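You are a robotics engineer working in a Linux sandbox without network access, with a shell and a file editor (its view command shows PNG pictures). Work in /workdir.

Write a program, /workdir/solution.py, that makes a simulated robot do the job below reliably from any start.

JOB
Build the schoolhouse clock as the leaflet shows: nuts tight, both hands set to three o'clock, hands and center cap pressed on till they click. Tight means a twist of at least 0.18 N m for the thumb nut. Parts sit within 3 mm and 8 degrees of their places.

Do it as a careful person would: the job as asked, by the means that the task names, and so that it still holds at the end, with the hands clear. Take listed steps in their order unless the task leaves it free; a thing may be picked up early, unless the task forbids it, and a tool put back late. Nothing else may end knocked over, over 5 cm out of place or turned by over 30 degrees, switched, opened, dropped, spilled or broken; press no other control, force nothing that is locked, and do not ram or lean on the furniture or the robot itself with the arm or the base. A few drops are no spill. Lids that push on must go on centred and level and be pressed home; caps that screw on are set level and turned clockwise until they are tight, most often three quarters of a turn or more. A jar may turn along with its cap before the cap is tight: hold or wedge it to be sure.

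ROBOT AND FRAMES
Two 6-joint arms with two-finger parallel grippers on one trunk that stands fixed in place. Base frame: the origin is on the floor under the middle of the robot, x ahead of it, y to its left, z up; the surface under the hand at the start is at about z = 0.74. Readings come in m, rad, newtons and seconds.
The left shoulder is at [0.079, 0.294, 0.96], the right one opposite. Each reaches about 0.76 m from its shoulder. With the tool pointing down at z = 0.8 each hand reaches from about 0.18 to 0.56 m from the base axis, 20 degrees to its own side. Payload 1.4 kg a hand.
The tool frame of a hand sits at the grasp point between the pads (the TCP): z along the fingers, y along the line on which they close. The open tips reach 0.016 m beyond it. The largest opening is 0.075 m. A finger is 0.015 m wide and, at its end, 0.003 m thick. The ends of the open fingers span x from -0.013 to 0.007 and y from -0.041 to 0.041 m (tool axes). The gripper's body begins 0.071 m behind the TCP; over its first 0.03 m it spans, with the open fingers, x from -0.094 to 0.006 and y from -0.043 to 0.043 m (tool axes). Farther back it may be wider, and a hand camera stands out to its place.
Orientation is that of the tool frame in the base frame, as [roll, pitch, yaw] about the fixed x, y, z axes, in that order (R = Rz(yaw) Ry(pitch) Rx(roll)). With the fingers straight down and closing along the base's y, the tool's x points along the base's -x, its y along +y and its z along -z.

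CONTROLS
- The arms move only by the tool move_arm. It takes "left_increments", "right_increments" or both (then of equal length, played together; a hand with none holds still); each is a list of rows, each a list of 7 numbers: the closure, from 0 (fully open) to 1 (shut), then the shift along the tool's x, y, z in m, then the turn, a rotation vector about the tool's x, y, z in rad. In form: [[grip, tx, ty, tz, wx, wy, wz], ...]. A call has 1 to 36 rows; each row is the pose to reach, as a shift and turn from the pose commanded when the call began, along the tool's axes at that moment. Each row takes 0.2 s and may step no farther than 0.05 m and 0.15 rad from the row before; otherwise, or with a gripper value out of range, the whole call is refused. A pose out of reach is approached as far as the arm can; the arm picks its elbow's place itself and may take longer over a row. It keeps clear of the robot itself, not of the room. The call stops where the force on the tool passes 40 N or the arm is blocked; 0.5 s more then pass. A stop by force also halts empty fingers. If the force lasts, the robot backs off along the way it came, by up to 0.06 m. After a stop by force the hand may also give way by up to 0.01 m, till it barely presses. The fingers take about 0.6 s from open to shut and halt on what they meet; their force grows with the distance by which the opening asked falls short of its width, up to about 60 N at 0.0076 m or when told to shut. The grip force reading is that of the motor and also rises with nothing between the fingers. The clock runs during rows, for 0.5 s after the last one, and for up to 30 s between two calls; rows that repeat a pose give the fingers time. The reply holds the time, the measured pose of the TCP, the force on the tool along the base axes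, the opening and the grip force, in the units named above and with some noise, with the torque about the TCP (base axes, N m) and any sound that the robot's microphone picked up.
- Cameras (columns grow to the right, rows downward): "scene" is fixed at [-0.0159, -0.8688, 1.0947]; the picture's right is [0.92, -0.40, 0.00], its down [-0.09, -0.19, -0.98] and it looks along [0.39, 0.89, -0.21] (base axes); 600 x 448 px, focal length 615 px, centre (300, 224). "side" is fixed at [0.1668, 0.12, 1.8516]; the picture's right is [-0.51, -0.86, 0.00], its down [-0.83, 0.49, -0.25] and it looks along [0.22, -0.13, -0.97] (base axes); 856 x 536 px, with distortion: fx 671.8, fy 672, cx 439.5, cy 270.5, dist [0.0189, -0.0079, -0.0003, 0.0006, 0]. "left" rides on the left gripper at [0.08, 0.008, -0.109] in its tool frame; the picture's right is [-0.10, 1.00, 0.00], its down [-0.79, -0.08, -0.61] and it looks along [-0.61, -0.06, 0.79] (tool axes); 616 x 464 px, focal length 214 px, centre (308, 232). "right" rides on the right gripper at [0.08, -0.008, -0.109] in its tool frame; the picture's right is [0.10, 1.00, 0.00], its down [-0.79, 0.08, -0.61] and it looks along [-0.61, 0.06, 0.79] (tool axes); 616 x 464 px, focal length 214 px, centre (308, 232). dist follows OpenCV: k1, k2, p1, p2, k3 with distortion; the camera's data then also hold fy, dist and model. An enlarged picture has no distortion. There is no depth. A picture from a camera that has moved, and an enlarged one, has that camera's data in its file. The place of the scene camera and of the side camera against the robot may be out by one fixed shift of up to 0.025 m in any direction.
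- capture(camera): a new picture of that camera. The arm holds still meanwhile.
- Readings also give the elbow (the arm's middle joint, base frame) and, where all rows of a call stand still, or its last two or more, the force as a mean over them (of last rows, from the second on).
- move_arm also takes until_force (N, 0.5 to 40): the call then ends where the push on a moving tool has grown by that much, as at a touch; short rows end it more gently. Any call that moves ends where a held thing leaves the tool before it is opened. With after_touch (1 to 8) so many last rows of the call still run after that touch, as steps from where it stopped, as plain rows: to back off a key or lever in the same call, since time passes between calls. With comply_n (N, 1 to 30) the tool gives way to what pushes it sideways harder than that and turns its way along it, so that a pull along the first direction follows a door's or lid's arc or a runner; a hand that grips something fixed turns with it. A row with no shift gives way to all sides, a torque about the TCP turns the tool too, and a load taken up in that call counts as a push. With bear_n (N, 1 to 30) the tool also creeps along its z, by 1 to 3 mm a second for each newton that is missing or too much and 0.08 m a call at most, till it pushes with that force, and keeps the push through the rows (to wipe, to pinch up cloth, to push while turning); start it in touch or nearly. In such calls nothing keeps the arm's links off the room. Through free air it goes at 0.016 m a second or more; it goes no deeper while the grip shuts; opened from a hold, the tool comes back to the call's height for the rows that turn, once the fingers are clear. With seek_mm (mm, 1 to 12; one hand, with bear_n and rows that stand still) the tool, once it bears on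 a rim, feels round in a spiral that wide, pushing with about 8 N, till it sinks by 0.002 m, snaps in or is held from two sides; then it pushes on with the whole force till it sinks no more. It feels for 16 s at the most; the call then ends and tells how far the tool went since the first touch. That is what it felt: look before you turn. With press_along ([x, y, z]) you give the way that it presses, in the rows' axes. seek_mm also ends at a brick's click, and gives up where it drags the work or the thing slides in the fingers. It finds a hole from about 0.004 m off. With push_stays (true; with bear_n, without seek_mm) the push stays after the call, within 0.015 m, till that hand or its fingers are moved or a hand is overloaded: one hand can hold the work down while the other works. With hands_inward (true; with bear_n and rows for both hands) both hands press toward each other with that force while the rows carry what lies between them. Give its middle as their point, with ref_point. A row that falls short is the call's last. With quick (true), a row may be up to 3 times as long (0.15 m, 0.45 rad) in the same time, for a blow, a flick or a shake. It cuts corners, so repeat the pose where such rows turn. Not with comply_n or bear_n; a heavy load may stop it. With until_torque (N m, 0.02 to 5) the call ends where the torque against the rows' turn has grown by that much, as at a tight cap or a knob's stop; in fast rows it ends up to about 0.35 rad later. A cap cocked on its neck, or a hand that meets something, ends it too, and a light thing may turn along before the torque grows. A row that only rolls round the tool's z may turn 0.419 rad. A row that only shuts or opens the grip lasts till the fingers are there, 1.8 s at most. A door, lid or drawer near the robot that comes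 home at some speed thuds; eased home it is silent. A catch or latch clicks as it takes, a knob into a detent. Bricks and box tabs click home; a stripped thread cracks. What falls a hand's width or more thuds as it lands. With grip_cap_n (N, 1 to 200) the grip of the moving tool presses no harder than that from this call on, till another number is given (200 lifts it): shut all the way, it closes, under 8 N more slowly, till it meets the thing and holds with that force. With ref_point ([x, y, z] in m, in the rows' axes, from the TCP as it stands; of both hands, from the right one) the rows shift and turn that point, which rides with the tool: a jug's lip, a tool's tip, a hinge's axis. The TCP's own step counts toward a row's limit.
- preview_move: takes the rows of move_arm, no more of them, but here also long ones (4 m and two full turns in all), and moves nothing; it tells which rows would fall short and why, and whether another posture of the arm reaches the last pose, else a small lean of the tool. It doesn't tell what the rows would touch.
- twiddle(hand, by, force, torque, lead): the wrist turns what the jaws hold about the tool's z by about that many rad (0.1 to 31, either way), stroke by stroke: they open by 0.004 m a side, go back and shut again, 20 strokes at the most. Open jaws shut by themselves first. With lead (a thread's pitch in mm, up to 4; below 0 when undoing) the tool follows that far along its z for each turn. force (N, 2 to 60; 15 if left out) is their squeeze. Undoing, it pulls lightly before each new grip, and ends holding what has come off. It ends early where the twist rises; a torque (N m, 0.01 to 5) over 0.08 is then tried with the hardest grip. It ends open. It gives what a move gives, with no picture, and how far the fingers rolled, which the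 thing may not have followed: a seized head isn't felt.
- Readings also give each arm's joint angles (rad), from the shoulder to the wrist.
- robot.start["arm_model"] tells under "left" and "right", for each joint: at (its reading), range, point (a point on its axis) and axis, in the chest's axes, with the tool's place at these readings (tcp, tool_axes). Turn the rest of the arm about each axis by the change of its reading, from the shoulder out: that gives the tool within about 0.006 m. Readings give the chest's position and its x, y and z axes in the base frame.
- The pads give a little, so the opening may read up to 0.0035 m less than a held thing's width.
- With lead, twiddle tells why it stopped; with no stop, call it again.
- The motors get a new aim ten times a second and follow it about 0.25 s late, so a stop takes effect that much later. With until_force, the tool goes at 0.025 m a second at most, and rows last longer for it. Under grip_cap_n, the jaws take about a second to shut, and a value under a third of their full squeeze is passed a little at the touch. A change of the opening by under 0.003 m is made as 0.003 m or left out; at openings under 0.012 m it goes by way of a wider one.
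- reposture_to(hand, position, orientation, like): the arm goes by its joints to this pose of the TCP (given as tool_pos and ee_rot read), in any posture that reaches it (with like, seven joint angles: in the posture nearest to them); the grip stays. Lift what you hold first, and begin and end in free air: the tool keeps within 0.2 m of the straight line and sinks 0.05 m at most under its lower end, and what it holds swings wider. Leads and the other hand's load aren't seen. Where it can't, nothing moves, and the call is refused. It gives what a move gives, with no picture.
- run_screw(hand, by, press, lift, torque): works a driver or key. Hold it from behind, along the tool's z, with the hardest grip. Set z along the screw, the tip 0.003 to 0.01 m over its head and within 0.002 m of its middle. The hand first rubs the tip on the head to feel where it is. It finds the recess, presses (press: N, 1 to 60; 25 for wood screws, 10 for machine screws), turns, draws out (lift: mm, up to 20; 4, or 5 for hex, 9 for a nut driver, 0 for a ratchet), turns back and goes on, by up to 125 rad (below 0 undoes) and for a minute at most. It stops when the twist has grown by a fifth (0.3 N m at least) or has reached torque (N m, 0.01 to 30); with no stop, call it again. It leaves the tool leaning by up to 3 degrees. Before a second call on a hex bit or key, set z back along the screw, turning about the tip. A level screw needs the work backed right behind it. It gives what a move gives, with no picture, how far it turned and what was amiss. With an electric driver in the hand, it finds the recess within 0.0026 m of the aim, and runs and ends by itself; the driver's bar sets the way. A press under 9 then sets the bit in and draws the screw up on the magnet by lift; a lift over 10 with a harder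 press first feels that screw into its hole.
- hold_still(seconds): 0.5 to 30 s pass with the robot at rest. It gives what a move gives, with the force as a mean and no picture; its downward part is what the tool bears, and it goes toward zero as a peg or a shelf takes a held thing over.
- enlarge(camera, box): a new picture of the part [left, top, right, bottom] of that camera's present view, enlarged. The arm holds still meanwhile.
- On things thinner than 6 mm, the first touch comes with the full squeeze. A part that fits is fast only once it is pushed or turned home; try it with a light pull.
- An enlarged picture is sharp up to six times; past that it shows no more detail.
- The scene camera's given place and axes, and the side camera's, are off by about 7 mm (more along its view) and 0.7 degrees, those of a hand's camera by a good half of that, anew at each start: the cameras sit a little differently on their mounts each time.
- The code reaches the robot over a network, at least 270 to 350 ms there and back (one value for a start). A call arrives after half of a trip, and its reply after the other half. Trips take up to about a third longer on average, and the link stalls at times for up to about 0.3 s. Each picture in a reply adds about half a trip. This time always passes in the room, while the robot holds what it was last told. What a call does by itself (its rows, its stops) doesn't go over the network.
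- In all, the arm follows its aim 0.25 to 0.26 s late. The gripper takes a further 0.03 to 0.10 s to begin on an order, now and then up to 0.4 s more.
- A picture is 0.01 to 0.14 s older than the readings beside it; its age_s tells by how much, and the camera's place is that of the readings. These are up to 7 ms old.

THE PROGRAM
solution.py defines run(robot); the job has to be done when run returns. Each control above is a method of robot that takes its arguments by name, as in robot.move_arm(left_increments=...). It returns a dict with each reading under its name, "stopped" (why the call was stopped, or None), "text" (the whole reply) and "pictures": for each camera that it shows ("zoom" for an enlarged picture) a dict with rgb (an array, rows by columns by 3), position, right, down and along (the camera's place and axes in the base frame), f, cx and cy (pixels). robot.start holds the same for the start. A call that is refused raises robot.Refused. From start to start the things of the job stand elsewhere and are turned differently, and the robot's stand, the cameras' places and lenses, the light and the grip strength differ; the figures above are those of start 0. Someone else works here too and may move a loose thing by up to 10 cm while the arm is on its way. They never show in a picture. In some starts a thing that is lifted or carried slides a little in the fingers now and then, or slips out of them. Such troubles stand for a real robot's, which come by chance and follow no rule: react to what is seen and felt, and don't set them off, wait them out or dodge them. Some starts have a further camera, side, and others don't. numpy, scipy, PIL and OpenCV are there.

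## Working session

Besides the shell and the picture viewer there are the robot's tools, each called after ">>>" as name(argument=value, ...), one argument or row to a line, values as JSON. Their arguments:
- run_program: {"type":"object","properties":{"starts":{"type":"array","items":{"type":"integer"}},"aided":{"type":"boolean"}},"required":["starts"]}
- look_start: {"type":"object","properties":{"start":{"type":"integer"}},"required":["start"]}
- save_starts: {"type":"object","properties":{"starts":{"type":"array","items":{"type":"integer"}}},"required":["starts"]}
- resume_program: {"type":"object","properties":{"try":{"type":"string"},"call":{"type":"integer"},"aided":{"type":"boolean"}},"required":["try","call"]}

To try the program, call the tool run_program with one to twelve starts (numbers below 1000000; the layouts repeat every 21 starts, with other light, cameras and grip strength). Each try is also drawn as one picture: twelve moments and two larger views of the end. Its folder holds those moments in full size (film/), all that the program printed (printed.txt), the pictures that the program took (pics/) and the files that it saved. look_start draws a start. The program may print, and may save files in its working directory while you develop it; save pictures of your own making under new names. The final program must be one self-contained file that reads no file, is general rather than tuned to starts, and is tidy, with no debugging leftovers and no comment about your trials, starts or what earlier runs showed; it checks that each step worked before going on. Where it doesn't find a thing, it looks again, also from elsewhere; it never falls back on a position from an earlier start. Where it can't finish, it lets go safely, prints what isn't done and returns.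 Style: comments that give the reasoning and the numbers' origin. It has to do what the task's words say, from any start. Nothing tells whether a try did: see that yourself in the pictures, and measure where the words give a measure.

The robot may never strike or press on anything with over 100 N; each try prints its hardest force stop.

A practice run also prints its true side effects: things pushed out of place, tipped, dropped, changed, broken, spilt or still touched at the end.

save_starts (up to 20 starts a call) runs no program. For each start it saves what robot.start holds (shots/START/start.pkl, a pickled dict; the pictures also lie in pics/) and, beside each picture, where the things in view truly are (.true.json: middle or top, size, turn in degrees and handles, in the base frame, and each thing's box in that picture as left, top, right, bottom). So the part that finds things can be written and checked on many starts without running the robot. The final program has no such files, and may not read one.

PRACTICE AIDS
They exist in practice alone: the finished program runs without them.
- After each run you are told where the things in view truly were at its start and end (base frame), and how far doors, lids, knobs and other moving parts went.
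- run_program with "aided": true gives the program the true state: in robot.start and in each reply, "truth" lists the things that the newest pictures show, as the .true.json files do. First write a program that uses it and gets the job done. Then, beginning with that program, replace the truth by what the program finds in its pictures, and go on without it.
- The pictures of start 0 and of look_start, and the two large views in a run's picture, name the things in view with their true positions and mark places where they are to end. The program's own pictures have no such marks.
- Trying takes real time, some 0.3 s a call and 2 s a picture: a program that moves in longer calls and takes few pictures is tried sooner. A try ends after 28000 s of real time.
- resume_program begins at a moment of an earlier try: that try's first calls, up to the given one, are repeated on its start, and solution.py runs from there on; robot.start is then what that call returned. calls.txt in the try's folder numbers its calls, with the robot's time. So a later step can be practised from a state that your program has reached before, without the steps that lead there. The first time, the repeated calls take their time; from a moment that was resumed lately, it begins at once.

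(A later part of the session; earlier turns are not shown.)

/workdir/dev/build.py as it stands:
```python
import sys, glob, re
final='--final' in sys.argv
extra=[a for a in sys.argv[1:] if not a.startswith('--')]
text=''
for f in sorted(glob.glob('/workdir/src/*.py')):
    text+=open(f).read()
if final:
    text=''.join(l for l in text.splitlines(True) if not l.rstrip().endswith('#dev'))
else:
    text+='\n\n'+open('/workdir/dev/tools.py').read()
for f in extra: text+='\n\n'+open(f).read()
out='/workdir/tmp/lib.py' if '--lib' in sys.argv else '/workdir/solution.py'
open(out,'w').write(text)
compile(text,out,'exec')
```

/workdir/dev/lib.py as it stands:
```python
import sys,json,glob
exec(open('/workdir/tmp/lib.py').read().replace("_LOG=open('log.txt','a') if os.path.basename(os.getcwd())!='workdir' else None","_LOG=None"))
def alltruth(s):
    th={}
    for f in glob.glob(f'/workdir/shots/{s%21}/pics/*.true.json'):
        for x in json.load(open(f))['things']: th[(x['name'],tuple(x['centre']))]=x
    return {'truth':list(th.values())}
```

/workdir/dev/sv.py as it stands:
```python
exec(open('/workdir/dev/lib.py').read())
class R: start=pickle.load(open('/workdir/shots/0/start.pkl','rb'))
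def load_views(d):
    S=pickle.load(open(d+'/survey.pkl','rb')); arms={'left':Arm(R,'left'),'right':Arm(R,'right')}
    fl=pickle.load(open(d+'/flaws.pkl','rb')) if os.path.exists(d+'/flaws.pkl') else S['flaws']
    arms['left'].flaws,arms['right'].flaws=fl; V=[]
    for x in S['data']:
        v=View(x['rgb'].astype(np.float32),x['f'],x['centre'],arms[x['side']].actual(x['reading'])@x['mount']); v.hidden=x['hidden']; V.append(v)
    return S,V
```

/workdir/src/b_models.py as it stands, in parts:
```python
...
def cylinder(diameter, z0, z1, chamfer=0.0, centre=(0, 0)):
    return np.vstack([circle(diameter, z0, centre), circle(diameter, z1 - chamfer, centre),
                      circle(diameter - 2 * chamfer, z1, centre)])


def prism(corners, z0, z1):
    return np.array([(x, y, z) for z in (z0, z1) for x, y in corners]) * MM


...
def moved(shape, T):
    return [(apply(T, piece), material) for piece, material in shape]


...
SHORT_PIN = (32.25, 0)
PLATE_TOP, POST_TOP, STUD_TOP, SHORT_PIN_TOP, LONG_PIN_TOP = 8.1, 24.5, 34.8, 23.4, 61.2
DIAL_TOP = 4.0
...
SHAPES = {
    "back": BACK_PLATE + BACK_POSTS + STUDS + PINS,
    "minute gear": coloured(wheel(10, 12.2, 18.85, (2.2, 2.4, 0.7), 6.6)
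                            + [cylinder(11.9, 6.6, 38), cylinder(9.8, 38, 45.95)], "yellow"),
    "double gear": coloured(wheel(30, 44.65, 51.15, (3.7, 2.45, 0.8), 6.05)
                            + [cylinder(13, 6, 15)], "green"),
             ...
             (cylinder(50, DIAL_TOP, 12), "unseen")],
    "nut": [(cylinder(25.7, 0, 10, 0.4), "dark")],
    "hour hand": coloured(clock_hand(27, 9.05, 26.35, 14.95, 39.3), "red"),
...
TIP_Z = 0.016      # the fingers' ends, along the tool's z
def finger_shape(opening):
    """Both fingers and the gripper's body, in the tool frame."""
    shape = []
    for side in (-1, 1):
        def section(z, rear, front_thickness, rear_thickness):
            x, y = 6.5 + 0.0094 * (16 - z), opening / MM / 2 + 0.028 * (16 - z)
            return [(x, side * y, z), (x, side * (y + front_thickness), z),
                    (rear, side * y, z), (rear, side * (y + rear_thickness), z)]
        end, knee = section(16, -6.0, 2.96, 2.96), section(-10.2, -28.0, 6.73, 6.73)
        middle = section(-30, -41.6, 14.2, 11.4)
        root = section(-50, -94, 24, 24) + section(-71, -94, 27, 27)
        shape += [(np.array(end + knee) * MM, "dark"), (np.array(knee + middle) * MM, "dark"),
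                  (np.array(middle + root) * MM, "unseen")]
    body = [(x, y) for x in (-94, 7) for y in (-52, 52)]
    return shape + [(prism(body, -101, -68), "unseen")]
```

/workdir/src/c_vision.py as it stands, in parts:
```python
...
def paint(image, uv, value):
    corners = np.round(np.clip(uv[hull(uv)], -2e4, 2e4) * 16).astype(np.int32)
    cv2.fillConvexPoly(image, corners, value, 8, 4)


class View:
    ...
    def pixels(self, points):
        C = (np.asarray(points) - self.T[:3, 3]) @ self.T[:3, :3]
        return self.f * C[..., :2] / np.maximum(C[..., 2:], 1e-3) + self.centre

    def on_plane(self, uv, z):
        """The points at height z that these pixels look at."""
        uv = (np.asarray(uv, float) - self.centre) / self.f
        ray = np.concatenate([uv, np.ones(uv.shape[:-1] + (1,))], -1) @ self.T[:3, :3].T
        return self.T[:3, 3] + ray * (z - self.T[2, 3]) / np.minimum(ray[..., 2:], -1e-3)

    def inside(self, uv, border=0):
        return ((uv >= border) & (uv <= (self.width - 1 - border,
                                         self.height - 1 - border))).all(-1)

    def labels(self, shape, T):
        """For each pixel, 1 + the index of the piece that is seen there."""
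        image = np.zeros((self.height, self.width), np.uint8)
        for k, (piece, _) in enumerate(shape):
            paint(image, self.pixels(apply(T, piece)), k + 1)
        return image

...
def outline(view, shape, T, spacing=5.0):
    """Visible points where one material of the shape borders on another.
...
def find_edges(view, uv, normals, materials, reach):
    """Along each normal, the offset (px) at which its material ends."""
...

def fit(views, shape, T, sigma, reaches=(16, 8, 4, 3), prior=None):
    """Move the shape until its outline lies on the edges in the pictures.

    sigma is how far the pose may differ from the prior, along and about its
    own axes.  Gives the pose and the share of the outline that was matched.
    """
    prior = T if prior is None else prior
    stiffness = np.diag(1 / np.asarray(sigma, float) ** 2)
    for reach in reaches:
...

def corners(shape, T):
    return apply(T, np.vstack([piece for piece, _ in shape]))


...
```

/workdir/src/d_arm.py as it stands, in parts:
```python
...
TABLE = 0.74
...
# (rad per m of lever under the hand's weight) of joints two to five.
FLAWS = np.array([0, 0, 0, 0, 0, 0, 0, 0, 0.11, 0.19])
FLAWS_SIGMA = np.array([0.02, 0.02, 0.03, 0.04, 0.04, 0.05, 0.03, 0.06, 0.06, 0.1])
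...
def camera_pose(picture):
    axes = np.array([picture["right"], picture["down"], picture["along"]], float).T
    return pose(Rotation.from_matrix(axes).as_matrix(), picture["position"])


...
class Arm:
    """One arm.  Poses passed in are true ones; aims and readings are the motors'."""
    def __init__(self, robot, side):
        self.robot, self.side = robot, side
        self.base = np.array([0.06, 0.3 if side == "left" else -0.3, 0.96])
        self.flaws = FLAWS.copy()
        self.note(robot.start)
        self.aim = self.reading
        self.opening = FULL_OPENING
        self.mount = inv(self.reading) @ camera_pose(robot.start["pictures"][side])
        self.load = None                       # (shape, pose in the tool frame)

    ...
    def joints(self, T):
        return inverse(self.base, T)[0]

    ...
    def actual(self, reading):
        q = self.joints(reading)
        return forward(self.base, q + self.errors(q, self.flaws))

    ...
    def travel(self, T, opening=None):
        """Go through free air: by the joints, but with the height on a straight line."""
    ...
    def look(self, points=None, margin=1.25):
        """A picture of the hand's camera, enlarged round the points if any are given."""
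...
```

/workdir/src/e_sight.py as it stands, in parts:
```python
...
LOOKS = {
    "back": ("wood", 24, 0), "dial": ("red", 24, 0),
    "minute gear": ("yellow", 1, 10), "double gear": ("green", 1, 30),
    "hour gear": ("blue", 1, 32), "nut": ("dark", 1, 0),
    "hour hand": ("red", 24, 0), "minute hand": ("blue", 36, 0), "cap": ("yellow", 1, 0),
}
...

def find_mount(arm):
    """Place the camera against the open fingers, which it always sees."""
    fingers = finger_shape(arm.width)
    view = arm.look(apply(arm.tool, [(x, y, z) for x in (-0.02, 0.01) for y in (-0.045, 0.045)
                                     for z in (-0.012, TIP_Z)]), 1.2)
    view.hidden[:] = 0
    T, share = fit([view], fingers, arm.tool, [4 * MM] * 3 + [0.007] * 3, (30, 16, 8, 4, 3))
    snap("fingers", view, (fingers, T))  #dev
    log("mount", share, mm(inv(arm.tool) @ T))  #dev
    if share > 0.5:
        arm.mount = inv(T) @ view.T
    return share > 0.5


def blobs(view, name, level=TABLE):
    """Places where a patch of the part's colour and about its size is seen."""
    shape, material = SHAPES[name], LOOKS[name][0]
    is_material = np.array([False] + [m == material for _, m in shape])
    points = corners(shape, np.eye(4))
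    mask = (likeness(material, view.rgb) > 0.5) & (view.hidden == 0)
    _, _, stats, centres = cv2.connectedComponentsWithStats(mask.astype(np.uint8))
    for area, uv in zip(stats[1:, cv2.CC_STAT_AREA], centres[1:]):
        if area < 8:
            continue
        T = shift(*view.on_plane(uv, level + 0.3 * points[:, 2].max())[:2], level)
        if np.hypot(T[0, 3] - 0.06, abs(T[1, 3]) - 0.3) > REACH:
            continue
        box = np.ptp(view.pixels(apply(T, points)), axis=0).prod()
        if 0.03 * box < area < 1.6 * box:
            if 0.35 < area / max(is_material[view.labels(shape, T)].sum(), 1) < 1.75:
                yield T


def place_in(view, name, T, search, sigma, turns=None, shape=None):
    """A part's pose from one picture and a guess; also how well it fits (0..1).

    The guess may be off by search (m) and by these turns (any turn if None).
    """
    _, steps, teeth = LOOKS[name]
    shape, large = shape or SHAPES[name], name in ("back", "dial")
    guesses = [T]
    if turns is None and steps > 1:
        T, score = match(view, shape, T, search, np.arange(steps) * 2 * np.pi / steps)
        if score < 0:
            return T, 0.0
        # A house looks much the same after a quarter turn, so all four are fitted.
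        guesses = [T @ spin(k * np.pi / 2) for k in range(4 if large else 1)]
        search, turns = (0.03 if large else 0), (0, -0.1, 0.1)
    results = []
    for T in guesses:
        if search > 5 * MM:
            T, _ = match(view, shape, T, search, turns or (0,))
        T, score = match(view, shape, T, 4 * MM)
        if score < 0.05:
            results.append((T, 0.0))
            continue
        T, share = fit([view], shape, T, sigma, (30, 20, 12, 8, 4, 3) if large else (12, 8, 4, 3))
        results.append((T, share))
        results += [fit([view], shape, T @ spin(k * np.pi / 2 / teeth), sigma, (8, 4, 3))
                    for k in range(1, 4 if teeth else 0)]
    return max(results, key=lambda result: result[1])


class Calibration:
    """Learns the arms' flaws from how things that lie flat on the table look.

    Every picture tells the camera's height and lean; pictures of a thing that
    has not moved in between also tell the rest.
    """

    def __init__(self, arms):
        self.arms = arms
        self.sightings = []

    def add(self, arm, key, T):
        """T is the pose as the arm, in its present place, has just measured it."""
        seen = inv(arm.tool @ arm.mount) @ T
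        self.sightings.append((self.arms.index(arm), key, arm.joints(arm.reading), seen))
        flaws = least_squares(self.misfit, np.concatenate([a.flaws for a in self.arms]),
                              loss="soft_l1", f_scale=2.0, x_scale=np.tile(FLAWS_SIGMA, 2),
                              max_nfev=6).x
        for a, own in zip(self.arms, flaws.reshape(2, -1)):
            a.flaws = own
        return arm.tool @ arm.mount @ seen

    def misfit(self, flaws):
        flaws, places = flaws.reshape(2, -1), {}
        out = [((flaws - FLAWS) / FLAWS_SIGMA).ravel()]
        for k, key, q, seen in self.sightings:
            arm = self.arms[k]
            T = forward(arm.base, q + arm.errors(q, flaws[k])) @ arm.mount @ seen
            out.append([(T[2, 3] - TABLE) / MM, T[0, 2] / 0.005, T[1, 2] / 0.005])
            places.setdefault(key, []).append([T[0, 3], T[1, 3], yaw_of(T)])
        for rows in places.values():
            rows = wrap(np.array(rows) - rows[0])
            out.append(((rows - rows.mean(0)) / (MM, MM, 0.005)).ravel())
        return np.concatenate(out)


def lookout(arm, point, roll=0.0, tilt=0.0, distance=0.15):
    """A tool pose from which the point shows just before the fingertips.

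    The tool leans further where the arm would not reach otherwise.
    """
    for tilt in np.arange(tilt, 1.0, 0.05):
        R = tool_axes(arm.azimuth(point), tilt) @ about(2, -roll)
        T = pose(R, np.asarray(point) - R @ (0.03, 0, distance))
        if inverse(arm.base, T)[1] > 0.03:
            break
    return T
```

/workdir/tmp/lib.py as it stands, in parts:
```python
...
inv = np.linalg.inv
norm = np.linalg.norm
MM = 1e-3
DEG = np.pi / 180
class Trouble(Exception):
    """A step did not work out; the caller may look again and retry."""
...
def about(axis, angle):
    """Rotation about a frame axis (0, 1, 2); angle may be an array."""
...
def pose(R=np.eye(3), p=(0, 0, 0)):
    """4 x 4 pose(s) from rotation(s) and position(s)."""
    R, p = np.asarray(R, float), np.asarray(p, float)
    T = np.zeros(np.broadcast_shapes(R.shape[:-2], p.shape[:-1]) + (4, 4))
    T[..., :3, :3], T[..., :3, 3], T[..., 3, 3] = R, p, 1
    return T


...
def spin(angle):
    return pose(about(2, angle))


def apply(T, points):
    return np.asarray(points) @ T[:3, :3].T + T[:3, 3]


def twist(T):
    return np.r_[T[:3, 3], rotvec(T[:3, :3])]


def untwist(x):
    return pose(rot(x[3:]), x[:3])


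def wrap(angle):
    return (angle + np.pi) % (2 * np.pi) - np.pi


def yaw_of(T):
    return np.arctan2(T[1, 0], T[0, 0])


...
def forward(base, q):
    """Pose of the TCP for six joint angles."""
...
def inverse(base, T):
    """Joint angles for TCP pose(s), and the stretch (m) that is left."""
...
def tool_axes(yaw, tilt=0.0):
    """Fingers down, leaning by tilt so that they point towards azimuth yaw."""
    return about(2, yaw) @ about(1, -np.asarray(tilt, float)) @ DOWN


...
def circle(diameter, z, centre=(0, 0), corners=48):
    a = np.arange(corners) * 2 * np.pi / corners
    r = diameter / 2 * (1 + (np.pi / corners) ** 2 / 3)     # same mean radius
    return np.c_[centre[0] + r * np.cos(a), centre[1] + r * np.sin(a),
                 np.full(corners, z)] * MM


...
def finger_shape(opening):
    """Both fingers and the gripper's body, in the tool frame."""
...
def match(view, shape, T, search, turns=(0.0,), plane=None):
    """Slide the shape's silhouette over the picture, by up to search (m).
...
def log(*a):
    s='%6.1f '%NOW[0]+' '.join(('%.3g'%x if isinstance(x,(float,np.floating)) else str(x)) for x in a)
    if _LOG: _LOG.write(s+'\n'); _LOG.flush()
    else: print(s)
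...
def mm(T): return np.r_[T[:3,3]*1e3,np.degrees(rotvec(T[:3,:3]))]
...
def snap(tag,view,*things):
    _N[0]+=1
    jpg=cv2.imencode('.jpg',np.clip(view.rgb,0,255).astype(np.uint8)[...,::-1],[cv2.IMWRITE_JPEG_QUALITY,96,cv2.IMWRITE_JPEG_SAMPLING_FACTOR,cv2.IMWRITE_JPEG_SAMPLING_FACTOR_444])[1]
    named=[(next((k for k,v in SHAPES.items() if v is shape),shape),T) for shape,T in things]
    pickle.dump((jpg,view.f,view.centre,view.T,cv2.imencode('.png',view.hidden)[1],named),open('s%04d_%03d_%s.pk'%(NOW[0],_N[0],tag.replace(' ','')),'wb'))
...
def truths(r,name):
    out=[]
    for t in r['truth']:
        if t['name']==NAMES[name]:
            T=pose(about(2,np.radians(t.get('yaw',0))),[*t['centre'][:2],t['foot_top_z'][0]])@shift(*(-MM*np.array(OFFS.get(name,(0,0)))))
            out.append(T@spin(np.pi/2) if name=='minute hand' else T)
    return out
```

View /workdir/tmp/m.png

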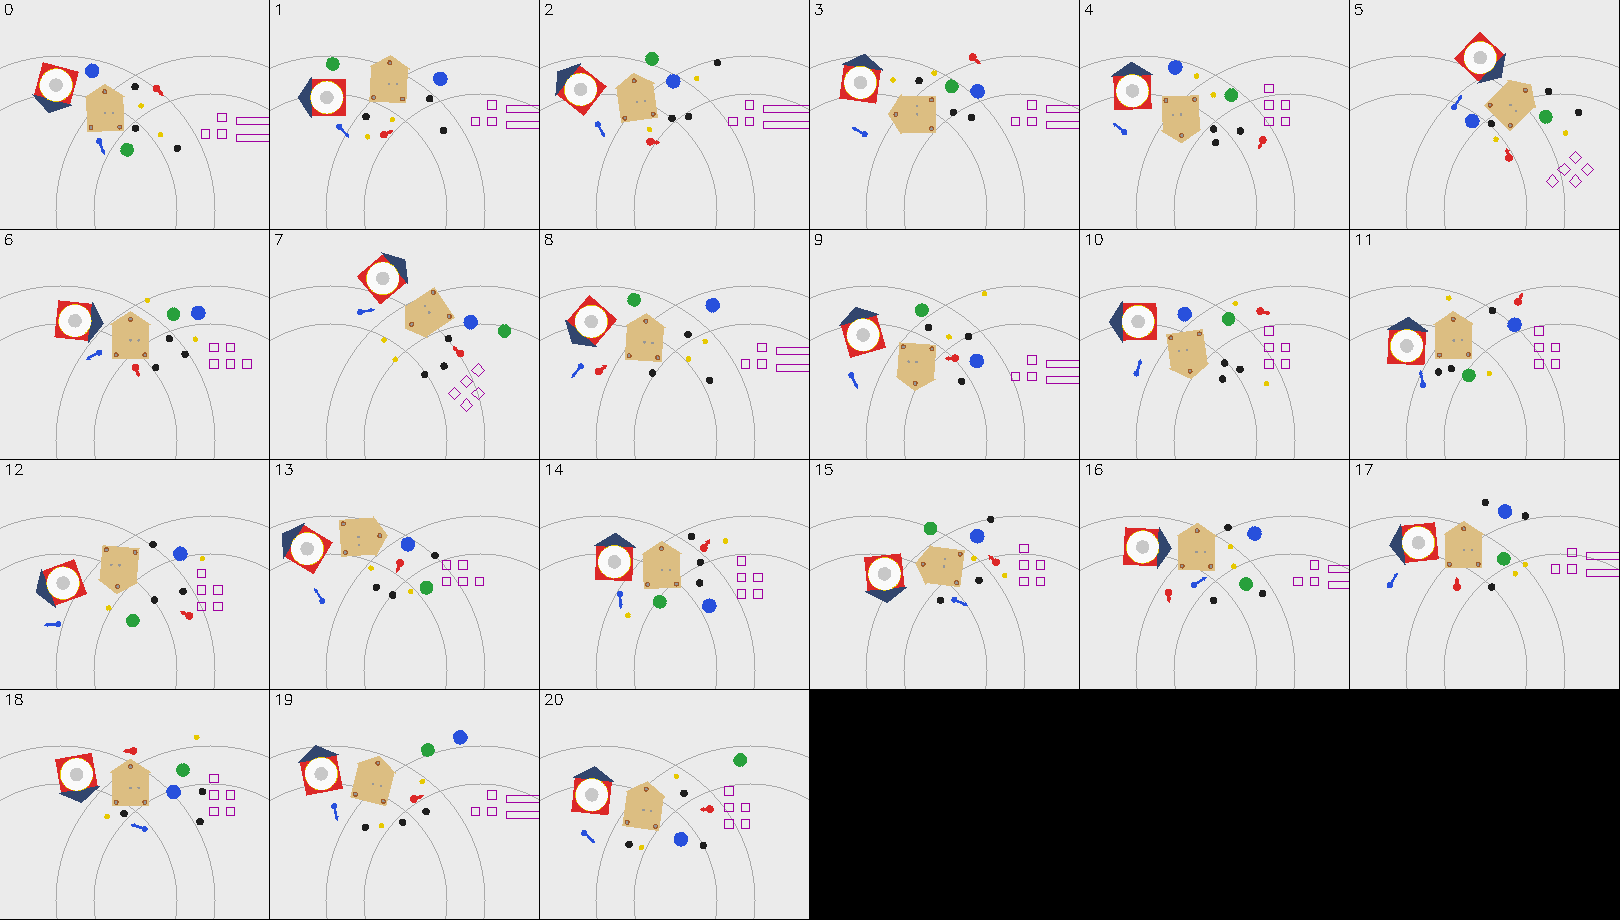

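```bash
cd /workdir && cat dev/x9.py | cut -c1-260; echo ------; grep -n "turn\|holder" runs/019_start12/log.txt | cut -c1-200 | head -40
```

```text
def run(robot):
    A,B,S=resume(robot,'/workdir/runs/017_start12/state.pkl'); st={'back':upright(S['back'])}; st['back'][2,3]=TABLE-.0005; A.opening=0; H=S['load'][1]
    xy=POSTS[0]
    def goal(z,roll):
        p=apply(st['back'],np.r_[xy,z]*MM); return pose(tool_axes(azim(A,p)+roll),p+(0,0,TIP_Z))
    def show(tag,z=32):
        v=A.look(); v.hide(SHAPES['nut'],st['back']@shift(*np.r_[xy,z]*MM)); D,s=fit([v],SHAPES['dial'],st['back']@shift(z=.0245),[.006]*2+[.0005,.002,.002,.1],(40,20,12,8,4,3,2)); b=D@shift(z=-.0245); P=inv(b)@A.tool@shift(z=TIP_Z)
        snap(tag,v,(SHAPES['dial'],D)); st['back']=b
        N=np.eye(4)
        r=robot.capture(camera='scene') if 0 else None
        log('>>',tag,s,'tip',P[:3,3]*1e3-[*xy,0],'lag',(A.joints(A.reading)-A.joints(A.aim))[5]*1e3,'back',b[:2,3]*1e3,np.degrees(yaw_of(b)),'roll',A.joints(A.reading)[5],A.width,A.reply['left_ft_force'],A.reply['left_wrist_torque'][2],said(A.reply),[(t['yaw']
    z=28; A.aim=A.actual(A.reading)
    A.aim=shift(z=-.04)@A.reading; A.play([shift(z=.002)@A.reading]); A.set_fingers(.042); A.glide(goal(48,.6)); A.settle(goal(48,.6),tries=1); show('up'); A.glide(goal(48,1.)); 
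    A.glide(goal(z+4,1.)); A.set_fingers(0,grip_cap_n=200); roll=1.; T=A.tool; show('shut')
    for push in (10,20,28):
        A.follow([T],push=push); show('push %d'%push); log('   moved',mm(inv(T)@A.tool),A.reply['left_wrist_torque'])
    for k in range(1,9):
        A.follow([T@spin(.06*k)],push=28); show('turn')
    A.follow([A.tool]*2,push=[14,0]); show('let go')
    A.set_fingers(.042); A.glide(shift(z=.07)@A.tool); show('up'); back=st['back']
    A.travel(PARK['left'])
    G=tr('hour hand'); yaw=yaw_of(G)
    H=pick(B,'hour hand',G,yaw)
    D=back@shift(z=.0245); B.travel(back@shift(z=.09)@inv(H)); log(B.joints(B.reading),inverse(B.base,B.reading)[1])
    keep(A,B,back,loadB=B.load)
------
2: 543.2 holder [ 3.05  0.65  0.16 -0.14  0.52 -0.09] [0.6, -0.3, 13.3] 
4: 547.9 >> turn 0.612 lag 11.9 back 63.2 roll 1.65 0.0244 [-2.4, 0.7, 0.7] 0.05  [(116.0, 0.768)]
5: 549.7 >> turn 0.604 lag 15.4 back 63.2 roll 1.57 0.0244 [0.8, -1.3, 0.4] 0.09  [(111.0, 0.768)]
6: 551.4 >> turn 0.593 lag 17.9 back 63.1 roll 1.5 0.0244 [-0.6, 0.1, -0.4] 0.09  [(107.0, 0.768)]
7: 553.1 >> turn 0.582 lag 13.7 back 62.9 roll 1.41 0.0244 [-0.3, -0.4, 0.1] 0.11  [(102.0, 0.768)]
8: 554.8 >> turn 0.594 lag 20.8 back 62.7 roll 1.34 0.0244 [1.6, -1.1, -0.5] 0.05  [(98.0, 0.768)]
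9: 556.5 >> turn 0.574 lag 22.9 back 62.5 roll 1.27 0.0244 [0.2, 0.6, 1.0] 0.11  [(94.0, 0.768)]
10: 558.3 >> turn 0.593 lag 23.5 back 63.7 roll 1.19 0.0244 [-1.3, 0.8, -1.0] 0.15  [(89.0, 0.768)]
11: 560.0 >> turn 0.637 lag 23.3 back 63.3 roll 1.12 0.0244 [0.9, -1.1, 1.2] 0.13  [(85.0, 0.768)]
12: 561.8 >> turn 0.61 lag 20.9 back 63.3 roll 1.04 0.0244 [1.5, -0.3, -0.5] 0.18  [(80.0, 0.768)]
13: 563.6 >> turn 0.64 lag 23.5 back 62.9 roll 0.965 0.0244 [2.7, -1.0, -0.5] 0.15  [(75.0, 0.768)]
14: 565.3 >> turn 0.62 lag 24.1 back 63 roll 0.89 0.0244 [2.9, -1.1, -0.4] 0.17  [(71.0, 0.768)]
15: 567.0 >> turn 0.63 lag 31 back 62.7 roll 0.823 0.0244 [1.4, 0.0, 0.4] 0.19  [(67.0, 0.768)]
16: 568.7 >> turn 0.653 lag 26.3 back 62.6 roll 0.744 0.0244 [-3.9, 3.0, -0.5] 0.21  [(62.0, 0.768)]
17: 570.5 >> turn 0.613 lag 24.5 back 62.2 roll 0.669 0.0244 [-2.6, 2.4, 0.5] 0.14  [(57.0, 0.768)]
18: 572.1 >> turn 0.601 lag 29.2 back 62.1 roll 0.601 0.0244 [-1.2, -0.1, 1.2] 0.25  [(53.0, 0.768)]
19: 573.8 >> turn 0.592 lag 29.6 back 62 roll 0.528 0.0244 [0.4, 0.6, 0.2] 0.2  [(48.0, 0.768)]
20: 575.5 >> turn 0.671 lag 32.4 back 61.9 roll 0.458 0.0244 [1.4, -1.0, 0.0] 0.24  [(44.0, 0.768)]
21: 577.2 >> turn 0.652 lag 31.2 back 61.7 roll 0.385 0.0244 [-0.4, 1.5, 0.2] 0.28  [(40.0, 0.768)]
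22: 579.0 >> turn 0.61 lag 32.7 back 61.6 roll 0.314 0.0244 [-1.2, 1.1, -0.7] 0.29  [(35.0, 0.768)]
23: 580.7 >> turn 0.583 lag 33.6 back 61.5 roll 0.243 0.0244 [0.2, 1.5, 0.7] 0.28  [(31.0, 0.768)]
24: 582.4 >> turn 0.475 lag 34.4 back 61.3 roll 0.172 0.0244 [0.1, 1.2, -0.6] 0.3  [(26.0, 0.768)]
25: 584.1 >> turn 0.47 lag 38.4 back 61.4 roll 0.104 0.0244 [-0.2, 0.8, -0.1] 0.31  [(22.0, 0.768)]
26: 585.8 >> turn 0.492 lag 36.5 back 61.2 roll 0.0298 0.0244 [0.2, 0.5, 0.1] 0.32  [(17.0, 0.768)]
27: 587.5 >> turn 0.496 lag 39.9 back 61 roll -0.0388 0.0244 [0.1, 0.1, 0.2] 0.31  [(13.0, 0.768)]
28: 589.0 >> turn 0.508 lag 88.3 back 60.7 roll -0.0624 0.0244 [2.9, -2.0, 1.1] 0.36 left hand out of reach, approached as far as the arm can: row 1 (row 1: the arm would meet the other arm; short by 
29: 590.5 >> turn 0.515 lag 153 back 60.5 roll -0.0701 0.0244 [2.7, -3.0, 1.0] 0.33 left hand out of reach, approached as far as the arm can: row 1 (row 1: the arm would meet the other arm; short by 0
30: 592.0 >> turn 0.523 lag 222 back 60.5 roll -0.0732 0.0244 [2.7, -1.1, 0.9] 0.26 left hand out of reach, approached as far as the arm can: row 1 (row 1: the arm would meet the other arm; short by 0
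```

```bash
cd /workdir && python3 - <<'EOF'
import re
p='src/c_vision.py'; s=open(p).read()
a=s.index('def fit(views'); b=s.index('def corners(')
s=s[:a]+'''def fit(view, shape, T, sigma, reaches=(16, 8, 4, 3)):
    """Move the shape until its outline lies on the edges in the picture.

    sigma is how far the pose may differ from T, along and about its own axes;
    reaches say how far (px) edges are sought in each round.  Gives the pose
    and the share of the outline that was matched.
    """
    prior, stiffness = T, np.diag(1 / np.asarray(sigma, float) ** 2)
    for reach in reaches:
        points, normals, materials = outline(view, shape, T)
        if len(points) < 10:
            return T, 0.0
        uv = view.pixels(apply(T, points))
        offset, found = find_edges(view, uv, normals, materials, reach)
        if found.sum() < 10:
            return T, 0.0
        edges = (uv + offset[:, None] * normals)[found]
        points, normals = points[found], normals[found]
        for step in range(6):
            local = inv(view.T) @ T
            C = apply(local, points)
            errors = ((view.pixels(apply(T, points)) - edges) * normals).sum(1)
            g = np.c_[normals, -(normals * C[:, :2]).sum(1) / C[:, 2]] * view.f / C[:, 2:]
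            g = g @ local[:3, :3]
            jacobian = np.c_[g, np.cross(points, g)]
            # Wrong edges lose their weight as the scale shrinks to a pixel.
            weight = (1 + (errors / max(1.0, reach / 2 * 0.6 ** step)) ** 2) ** -2
            pull = jacobian.T @ (weight * errors) + stiffness @ twist(inv(prior) @ T)
            T = T @ untwist(-np.linalg.solve((jacobian.T * weight) @ jacobian + stiffness, pull))
    matched = np.abs(errors) < np.maximum(1.5, 0.3 * MM * view.f / C[:, 2])
    return T, float(matched.sum() / len(found))


'''+s[b:]
open(p,'w').write(s)
p='src/b_models.py'; s=open(p).read()
s=s.replace('8.1, 24.5, 34.8','8.1, 24.2, 34.8').replace('cylinder(25.7, 0, 10, 0.4)','cylinder(25.9, 0, 10, 0.4)')
s=s.replace('''    return shape + [(prism(body, -101, -68), "unseen")]''','''    return shape + [(prism(body, -101, -68), "unseen"),
                    (cylinder(84, -150, -101, 0, (-44, 0)), "unseen")]''')
open(p,'w').write(s)
p='src/e_sight.py'; s=open(p).read()
s=s.replace('fit([view], fingers','fit(view, fingers')
a=s.index('        T, share = fit([view], shape, T, sigma, (30'); b=s.index('    return max(results')
s=s[:a]+'''        reaches = (30, 20, 12, 8, 4, 3) if large else (12, 8, 4, 3)
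        results += [fit(view, shape, T @ spin(k * np.pi / 2 / max(teeth, 1)), sigma, reaches)
                    for k in range(4 if teeth else 1)]
'''+s[b:]
s=s.replace('f_scale=2.0','f_scale=3.0').replace('max_nfev=6','max_nfev=20')
open(p,'w').write(s)
p='src/d_arm.py'; s=open(p).read()
s=s.replace('FLAWS = np.array([0, 0, 0, 0, 0, 0, 0, 0, 0.11, 0.19])','FLAWS = np.array([0, 0, 0, 0, 0, 0, 0.02, 0, 0.10, 0.12])')
open(p,'w').write(s)
EOF
cat > src/f_room.py <<'EOF'


# -------------------------------------------------------------------- room
# The table is mapped on a grid.  Nothing is known about things that are not
# of the kit, except that the bare table does not show where they stand.

CELL = 0.003
GRID_CORNER = np.array([-0.09, -0.72])
GRID = GRID_CORNER + CELL * np.indices((340, 480)).transpose(1, 2, 0)
LEVELS = np.array([3, 8.5, 12, 16, 23, 31, 38, 47, 62, 80, 100, 130, 160, 200, 250]) * MM


def cell(points):
    index = np.round((np.asarray(points)[..., :2] - GRID_CORNER) / CELL).astype(int)
    index = np.clip(index, 0, np.array(GRID.shape[:2]) - 1)
    return index[..., 0], index[..., 1]


def distance_to(mask):
    return CELL * cv2.distanceTransform((~mask).astype(np.uint8), cv2.DIST_L2, 5).clip(0, 999)


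def heights_of(pieces):
    """A map of how high above the table these convex pieces stand."""
    heights = np.zeros(GRID.shape[:2], np.float32)
    for piece in sorted(pieces, key=lambda piece: piece[:, 2].max()):
        paint(heights, ((piece[:, :2] - GRID_CORNER) / CELL)[:, ::-1], piece[:, 2].max() - TABLE)
    return heights


def bare_pixels(view, near):
    """Where the picture has the colour that the table has round a point.

    Shadows keep the ratios of the colours.  The table is bluer than the wall
    and the paper, so the bluer of the grey pixels give its tint.
    """
    red, green, blue = np.log(cv2.GaussianBlur(view.rgb, (0, 0), 1.3) + 4).transpose(2, 0, 1)
    tint, cast = blue - red, green - (blue + red) / 2
    ground = view.on_plane(np.indices(tint.shape)[::-1].transpose(1, 2, 0), TABLE)
    grey = (np.abs(tint) < 0.35) & (np.abs(cast) < 0.12) & (green > 4.2) & (view.hidden == 0)
    sample = grey & (norm(ground - near, axis=2) < 0.22)
    if sample.sum() < 1500:
        return None
    tint -= np.percentile(tint[sample], 65)
    return ((tint > -0.045) & (tint < 0.11) & (np.abs(cast - np.median(cast[sample])) < 0.06)
            & (green > np.median(green[sample]) - 0.65))


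class Room:
    """The bare table, its near edge, the walls at its ends, and foreign things."""

    def __init__(self, views, kit, near):
        """kit lists (shape, pose) of the parts as they lay when the views were taken."""
        ground = np.dstack([GRID, np.full(GRID.shape[:2], TABLE)])
        votes = np.zeros((2,) + GRID.shape[:2])
        for view in views:
            bare = bare_pixels(view, near)
            if bare is None:
                continue
            uv = view.pixels(ground)
            u, v = np.clip(uv, 0, (view.width - 1, view.height - 1)).astype(int).transpose(2, 0, 1)
            covered = sum(view.labels(shape, T) > 0 for shape, T in kit)
            seen = view.inside(uv) & (view.hidden[v, u] == 0) & (covered[v, u] == 0)
            weight = seen / norm(ground - view.T[:3, 3], axis=2) ** 2
            votes += weight * bare[v, u], weight
        under_kit = heights_of([piece for shape, T in kit for piece, _ in moved(shape, T)]) > 0
        bare = (votes[0] > 0.4 * votes[1]) | (distance_to(under_kit) < 0.012)
        # Specks of either kind are noise: the smallest thing here is 17 mm wide.
        bare = ndimage.binary_opening(ndimage.binary_closing(bare, iterations=2), iterations=4)
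        regions, _ = ndimage.label(bare)
        self.bare = np.isin(regions, regions[under_kit & bare])

        # The near edge is the side, facing the robot, along which most table lies.
        points, best = GRID[self.bare], 0
        for angle in np.arange(-60, 61) * DEG:
            depth = points @ (np.cos(angle), np.sin(angle))
            edge = np.percentile(depth, 1)
            count = (depth < edge + 0.03).sum()
            if count > best:
                best, self.axes, self.edge = count, about(2, angle)[:2, :2], edge
        # Where the table ends to the left or right, a wall has to be expected.
        across = points @ self.axes[:, 1]
        self.ends = np.percentile(across, (0.3, 99.7))
        # A foreign thing may be taller the wider it is: the leaflet rises by 1.6 to 1.
        foreign = ~self.bare & (GRID @ self.axes[:, 0] > self.edge + 0.015)
        self.heights = foreign * np.clip(1.6 * distance_to(self.bare), 0.02, LEVELS[-1])


def hand_balls(opening):
    """Centres (tool frame) and radii of balls that enclose a hand, its tips first."""
    half = opening / MM / 2
    balls = [(x, side * (half + y), z, radius)
             for xs, y, z, radius in (((-3.5, 4), 1.5, 13.5, 2.5), ((-10, 2), 2.5, 2, 4.5),
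                                      ((-22, -10, 1), 4, -10, 6), ((-34, -17, -1), 8, -30, 8),
                                      ((-80, -55, -30, -6), 12, -58, 13))
             for x in xs for side in (-1, 1)]
    balls += [(x, y, -85, 17) for x in (-78, -44, -9) for y in (-46, -15, 15, 46)]
    balls += [(x, y, -115, 21) for x in (25, 58, 88) for y in (-8, 8)]       # camera
    balls += [(-44, 0, -145, 50), (-44, 0, -195, 55)]                        # wrist
    balls = np.array(balls) * MM
    return balls[:, :3], balls[:, 3]


def carried(T, points):
    """Points of the tool frame in the base frame, for an array of tool poses."""
    return points @ np.swapaxes(T[..., :3, :3], -1, -2) + T[..., None, :3, 3]


class Obstacles:
    """The room, these convex pieces, and balls (centres, radii) in the air."""

    def __init__(self, room, pieces, balls):
        self.room, self.balls = room, balls
        heights = np.maximum(room.heights, heights_of(pieces))
        self.maps = np.dstack([distance_to(heights > low) for low in np.r_[MM, LEVELS[:-1]]])

    def distance(self, points):
        above = np.maximum(points[..., 2:] - TABLE - LEVELS, 0)
        across = points[..., :2] @ self.room.axes[:, 1]
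        centres, radii = self.balls
        return np.minimum.reduce([
            np.hypot(self.maps[cell(points)], above).min(-1),
            across - self.room.ends[0], self.room.ends[1] - across,
            (norm(points[..., None, :] - centres, axis=-1) - radii).min(-1)])

    def clearance(self, T, opening):
        """Free room (m) round a hand at tool pose(s) T.

        Only the fingertips may come near the table.  The farther a ball is
        from them, the less sure its place: 4 % of the distance is taken off.
        """
        centres, radii = hand_balls(opening)
        radii = radii + 0.04 * norm(centres - (0, 0, TIP_Z), axis=1)
        points = carried(T, centres)
        over_table = (points[..., 2] - TABLE - radii)[..., radii > 0.01].min(-1)
        return np.minimum((self.distance(points) - radii).min(-1), over_table)
EOF
python3 dev/build.py --lib && cat > dev/t_room.py <<'EOF'
exec(open('/workdir/dev/sv.py').read())
ims=[]
for s in (5,13,17,18):
    S,V=load_views(f'runs/024_start{s}')
    # kit from truth moved into measured frame
    th=alltruth(s); D=S['back']@inv(truths(th,'back')[0])
    kit=[(SHAPES[n],D@T) for n in SHAPES for T in truths(th,n)]
    t=time.time(); room=Room(V,kit,S['back'][:3,3]); print(s,time.time()-t,np.degrees(np.arctan2(room.axes[1,0],room.axes[0,0])),room.edge,room.ends)
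    im=np.dstack([room.bare*120+room.heights*500]*3).astype(np.uint8)
    im[room.bare]=(0,120,0)
    im[heights_of([p for sh,T in kit for p,_ in moved(sh,T)])>0]=(0,200,255)
    im[np.abs(GRID@room.axes[:,0]-room.edge)<.002]=(0,0,255)
    for e in room.ends: im[np.abs(GRID@room.axes[:,1]-e)<.002]=(255,0,0)
    ims.append(im[::-1,::-1])
cv2.imwrite('tmp/m.png',np.vstack([np.hstack(ims[:2]),np.hstack(ims[2:])]))
EOF
python3 dev/t_room.py
```

```text
5 0.6387131214141846 -49.00000000000001 0.19385485674318928 [-0.37  0.62]
13 0.5910842418670654 0.0 0.30900000000000005 [-0.7  0.5]
17 0.5125858783721924 -1.0 0.3683973126665245 [-0.7   0.46]
18 0.5061080455780029 -1.0 0.28765466373802445 [-0.7   0.36]
```

View /workdir/tmp/m.png

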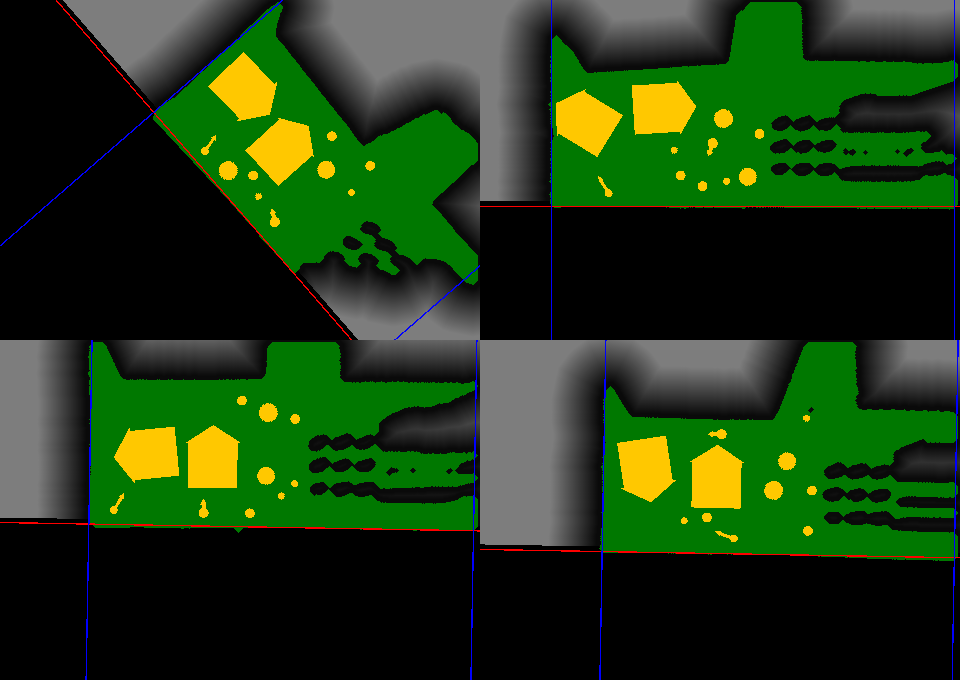

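```bash
cd /workdir && python3 - <<'EOF'
p='src/e_sight.py'; s=open(p).read()
a=s.index('def find_mount'); b=s.index('def blobs')
s=s[:a]+'''def find_mount(arm):
    """The camera's pose on the hand, from the open fingers that it always sees."""
    fingers = finger_shape(arm.width)
    view = arm.look(apply(arm.tool, [(x, y, z) for x in (-0.02, 0.01) for y in (-0.045, 0.045)
                                     for z in (-0.012, TIP_Z)]), 1.2)
    view.hidden[:] = 0
    T, share = fit(view, fingers, view.T @ inv(arm.given_mount), [4 * MM] * 3 + [0.007] * 3,
                   (30, 16, 8, 4, 3))
    snap("fingers", view, (fingers, T))  #dev
    log("mount", share, mm(arm.given_mount @ inv(view.T) @ T))  #dev
    return inv(T) @ view.T, share


'''+s[b:]
a=s.index('def lookout')
s=s[:a]+'''def lookout(arm, point, roll=0.0, tilt=0.0, distance=0.15):
    """A tool pose from which the point shows just before the fingertips.

    The tool leans further where the arm would not reach otherwise.
    """
    for tilt in np.arange(tilt, 1.0, 0.05):
        R = tool_axes(arm.azimuth(point), tilt) @ about(2, -roll)
        T = pose(R, np.asarray(point) - R @ (0.03, 0, distance))
        if inverse(arm.base, T)[1] > 0.03:
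            break
    return T


def outlook(arm, inward, radius, tilt, height):
    """A tool pose high over the table, swung towards the robot's middle by inward."""
    azimuth = -np.sign(arm.base[1]) * inward
    return pose(tool_axes(azimuth, tilt), np.r_[arm.base[:2], TABLE + height]
                + about(2, azimuth) @ (radius, 0, 0))
'''
open(p,'w').write(s)
p='src/d_arm.py'; s=open(p).read()
s=s.replace('''        self.mount = inv(self.reading) @ camera_pose(robot.start["pictures"][side])
''','''        self.given_mount = inv(self.reading) @ camera_pose(robot.start["pictures"][side])
        self.mount = self.given_mount
''')
open(p,'w').write(s)
EOF
cat > src/g_bench.py <<'EOF'


# ------------------------------------------------------------------- bench

KIT = ("back", "dial", "minute gear", "double gear", "hour gear", "nut", "nut", "nut",
       "hour hand", "minute hand", "cap")
# Arguments of outlook().  The first is where a hand rests; the first four
# show the whole table, the others are for a second look.
OUTLOOKS = ((0, 0.16, 0, 0.26), (0.6, 0.26, 0.3, 0.24), (0.55, 0.42, 0.6, 0.22),
            (0, 0.24, 0.3, 0.26), (0.3, 0.36, 0.45, 0.2), (0.8, 0.34, 0.3, 0.17),
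            (0.3, 0.22, 0, 0.17), (0.5, 0.5, 0.7, 0.18))
# Roll, tilt and distance of the views of the back that calibrate an arm.
POSTURES = ((0, 0.35, 0.28), (1.3, 0.25, 0.17), (-1.3, 0.25, 0.17), (0, 0, 0.12), (0.5, 0.7, 0.2))
# How far (m, rad) a pose may be from its guess: before calibration, and after.
UNSURE = (0.02, 0.02, 0.02, 0.06, 0.06, 0.15)
LYING = (0.01, 0.01, 0.002, 0.01, 0.01, 0.3)


def flat(T, height=TABLE):
    return pose(about(2, yaw_of(T)), (T[0, 3], T[1, 3], height))


def extent(name):
    return norm(corners(SHAPES[name], np.eye(4))[:, :2], axis=1).max()


class Part:
    def __init__(self, name):
        self.name, self.shape = name, SHAPES[name]
        self.pose = None       # where it lies loose; None if not known, held or fitted
        self.seat = None       # once fitted, its pose on the back


class Bench:
    """The arms, and all that is known of what lies on the table."""

    def __init__(self, robot):
        self.arms = [Arm(robot, "left"), Arm(robot, "right")]
        self.parts = [Part(name) for name in KIT]
        self.back = self.parts[0]
        self.room = None

    def other(self, arm):
        return self.arms[1 - self.arms.index(arm)]

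    def placed(self):
        """Each part that is not in a hand or missing, with its pose."""
        return ([(part, part.pose) for part in self.parts if part.pose is not None]
                + [(part, self.back.pose @ part.seat) for part in self.parts
                   if part.seat is not None and self.back.pose is not None])

    def survey(self):
        """Calibrate both arms, find the parts and map the table."""
        for arm in self.arms:
            arm.travel(outlook(arm, *OUTLOOKS[0]))
        calibration, views = Calibration(self.arms), []
        for arm in self.arms:
            self.calibrate(arm, calibration)
            for where in OUTLOOKS[3::-1]:
                arm.travel(outlook(arm, *where))
                views.append((arm, arm.reading, self.spot(arm, self.parts, 0.85)))
        for arm, reading, view in views:
            view.T = arm.actual(reading) @ arm.mount
        self.search([part for part in self.parts if part.pose is None])
        self.room = Room([view for _, _, view in views],
                         [(part.shape, T) for part, T in self.placed()], self.back.pose[:3, 3])
        self.views = views  #dev

    def calibrate(self, arm, calibration):
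        """Look at the back in five postures, and at the fingers in each of them."""
        mounts, count = [], 0
        for where in OUTLOOKS[1:]:
            arm.travel(outlook(arm, *where))
            whole = arm.look()
            guesses = [place_in(whole, "back", T, 0.05, UNSURE) for T in blobs(whole, "back")]
            guess, share = max(guesses + [(None, 0)], key=lambda guess: guess[1])
            log("back?", share, len(guesses))  #dev
            if share > 0.6:
                break
        else:
            raise Trouble("the clock's back is nowhere to be seen")
        for roll, tilt, distance in POSTURES * 2:
            arm.travel(lookout(arm, apply(guess, (0, 0.015, 0)), roll, tilt, distance))
            mounts.append(find_mount(arm))
            good = [twist(inv(arm.given_mount) @ T) for T, share in mounts if share > 0.6]
            if good:
                arm.mount = arm.given_mount @ untwist(np.median(good, axis=0))
            view = arm.look(corners(self.back.shape, guess), 1.5)
            T, share = place_in(view, "back", guess, 0.05, UNSURE, (0, -0.1, 0.1))
            snap("back", view, (self.back.shape, T))  #dev
            log("posture", share, mm(T))  #dev
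            if share > 0.6:
                guess = self.back.pose = flat(calibration.add(arm, T))
                count += 1
            if count >= len(POSTURES) and good:
                log("flaws", [a.flaws * 1e3 for a in self.arms], calibration.misfit(np.r_[self.arms[0].flaws, self.arms[1].flaws])[20:].std())  #dev
                return
        raise Trouble(f"the {arm.side} hand's camera could not be calibrated")

    def spot(self, arm, parts, needed):
        """From where the arm is, look for those of the parts that are missing."""
        whole = arm.look()
        bare = bare_pixels(whole, whole.on_plane(whole.centre, TABLE))
        for name in dict.fromkeys(part.name for part in parts):
            missing = [part for part in parts if part.name == name and part.pose is None]
            steps = LOOKS[name][1]
            for T in blobs(whole, name):
                if not missing or any(norm(T[:2, 3] - at[:2, 3]) < 0.6 * extent(part.name)
                                      for part, at in self.placed()):
                    continue
                # The leaflet shows the same parts, but without table round them.
                uv = whole.pixels(apply(T, circle(2 * extent(name) / MM + 16, 0)))
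                u, v = uv[whole.inside(uv)].astype(int).T
                if bare is not None and bare[v, u].sum() < 0.25 * len(uv):
                    continue
                T, score = match(whole, SHAPES[name], T, 0.015 + 0.3 * extent(name),
                                 np.arange(steps) * 2 * np.pi / steps)
                if score > 0.1:
                    view = arm.look(corners(SHAPES[name], T), 1.6)
                    T, share = place_in(view, name, T, 0.01, LYING)
                    log("spot", name, score, share, mm(T))  #dev
                    snap("spot" + name, view, (SHAPES[name], T))  #dev
                    if share > needed:
                        missing.pop(0).pose = flat(T)
        return whole

    def search(self, parts):
        """Look from many places, less strictly the second time, till the parts are found."""
        for needed in (0.8, 0.68):
            for arm in self.arms:
                for where in OUTLOOKS[1:] + OUTLOOKS[:1]:
                    if any(part.pose is None for part in parts):
                        self.go(arm, outlook(arm, *where))
                        self.spot(arm, parts, needed)
                if any(part.pose is None for part in parts):
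                    continue
                return
        raise Trouble("not found: " + ", ".join(p.name for p in parts if p.pose is None))

    def go(self, arm, T):
        arm.travel(T)
EOF
python3 - <<'EOF'
p='/workdir/src/e_sight.py'; s=open(p).read()
a=s.index('class Calibration'); b=s.index('def lookout')
s=s[:a]+'''class Calibration:
    """Learns the arms' flaws from how one thing that lies flat on the table looks.

    Every picture tells the camera's height and lean, and since the thing stays
    where it is, two pictures also tell the rest.
    """

    def __init__(self, arms):
        self.arms = arms
        self.sightings = []

    def add(self, arm, T):
        """T is the pose that the arm has just measured; gives it corrected."""
        seen = inv(arm.tool @ arm.mount) @ T
        self.sightings.append((self.arms.index(arm), arm.joints(arm.reading), seen))
        flaws = least_squares(self.misfit, np.concatenate([a.flaws for a in self.arms]),
                              loss="soft_l1", f_scale=3.0, x_scale=np.tile(FLAWS_SIGMA, 2),
                              max_nfev=20).x
        for a, own in zip(self.arms, flaws.reshape(2, -1)):
            a.flaws = own
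        return arm.tool @ arm.mount @ seen

    def misfit(self, flaws):
        flaws, rows = flaws.reshape(2, -1), []
        for k, q, seen in self.sightings:
            arm = self.arms[k]
            T = forward(arm.base, q + arm.errors(q, flaws[k])) @ arm.mount @ seen
            rows.append([T[2, 3] - TABLE, T[0, 2], T[1, 2], T[0, 3], T[1, 3], yaw_of(T)])
        rows = np.array(rows)
        rows[:, 3:] = wrap(rows[:, 3:] - rows[0, 3:])
        rows[:, 3:] -= rows[:, 3:].mean(0)
        return np.r_[((flaws - FLAWS) / FLAWS_SIGMA).ravel(),
                     (rows / (MM, 0.005, 0.005, MM, MM, 0.005)).ravel()]


'''+s[b:]
open(p,'w').write(s)
EOF
cat > dev/x16.py <<'EOF'
def dump(bench,name='bench.pkl'):
    import copy
    robots=[a.robot for a in bench.arms]; replies=[a.reply for a in bench.arms]
    views=[(bench.arms.index(a),r,v.rgb.astype(np.uint8),v.f,v.centre,v.T,v.hidden) for a,r,v in getattr(bench,'views',[])]
    pickle.dump(dict(arms=[{k:v for k,v in a.__dict__.items() if k not in('robot','reply')} for a in bench.arms],parts=[(p.name,p.pose,p.seat) for p in bench.parts],room=bench.room.__dict__ if bench.room else None,views=views),open(name,'wb'))
def run(robot):
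    b=Bench(robot); t=time.process_time()
    try: b.survey()
    except Trouble as e: print('TROUBLE',e)
    log('cpu',time.process_time()-t)
    dump(b)
EOF
python3 dev/build.py dev/x16.py
```

```text
(no output)
```

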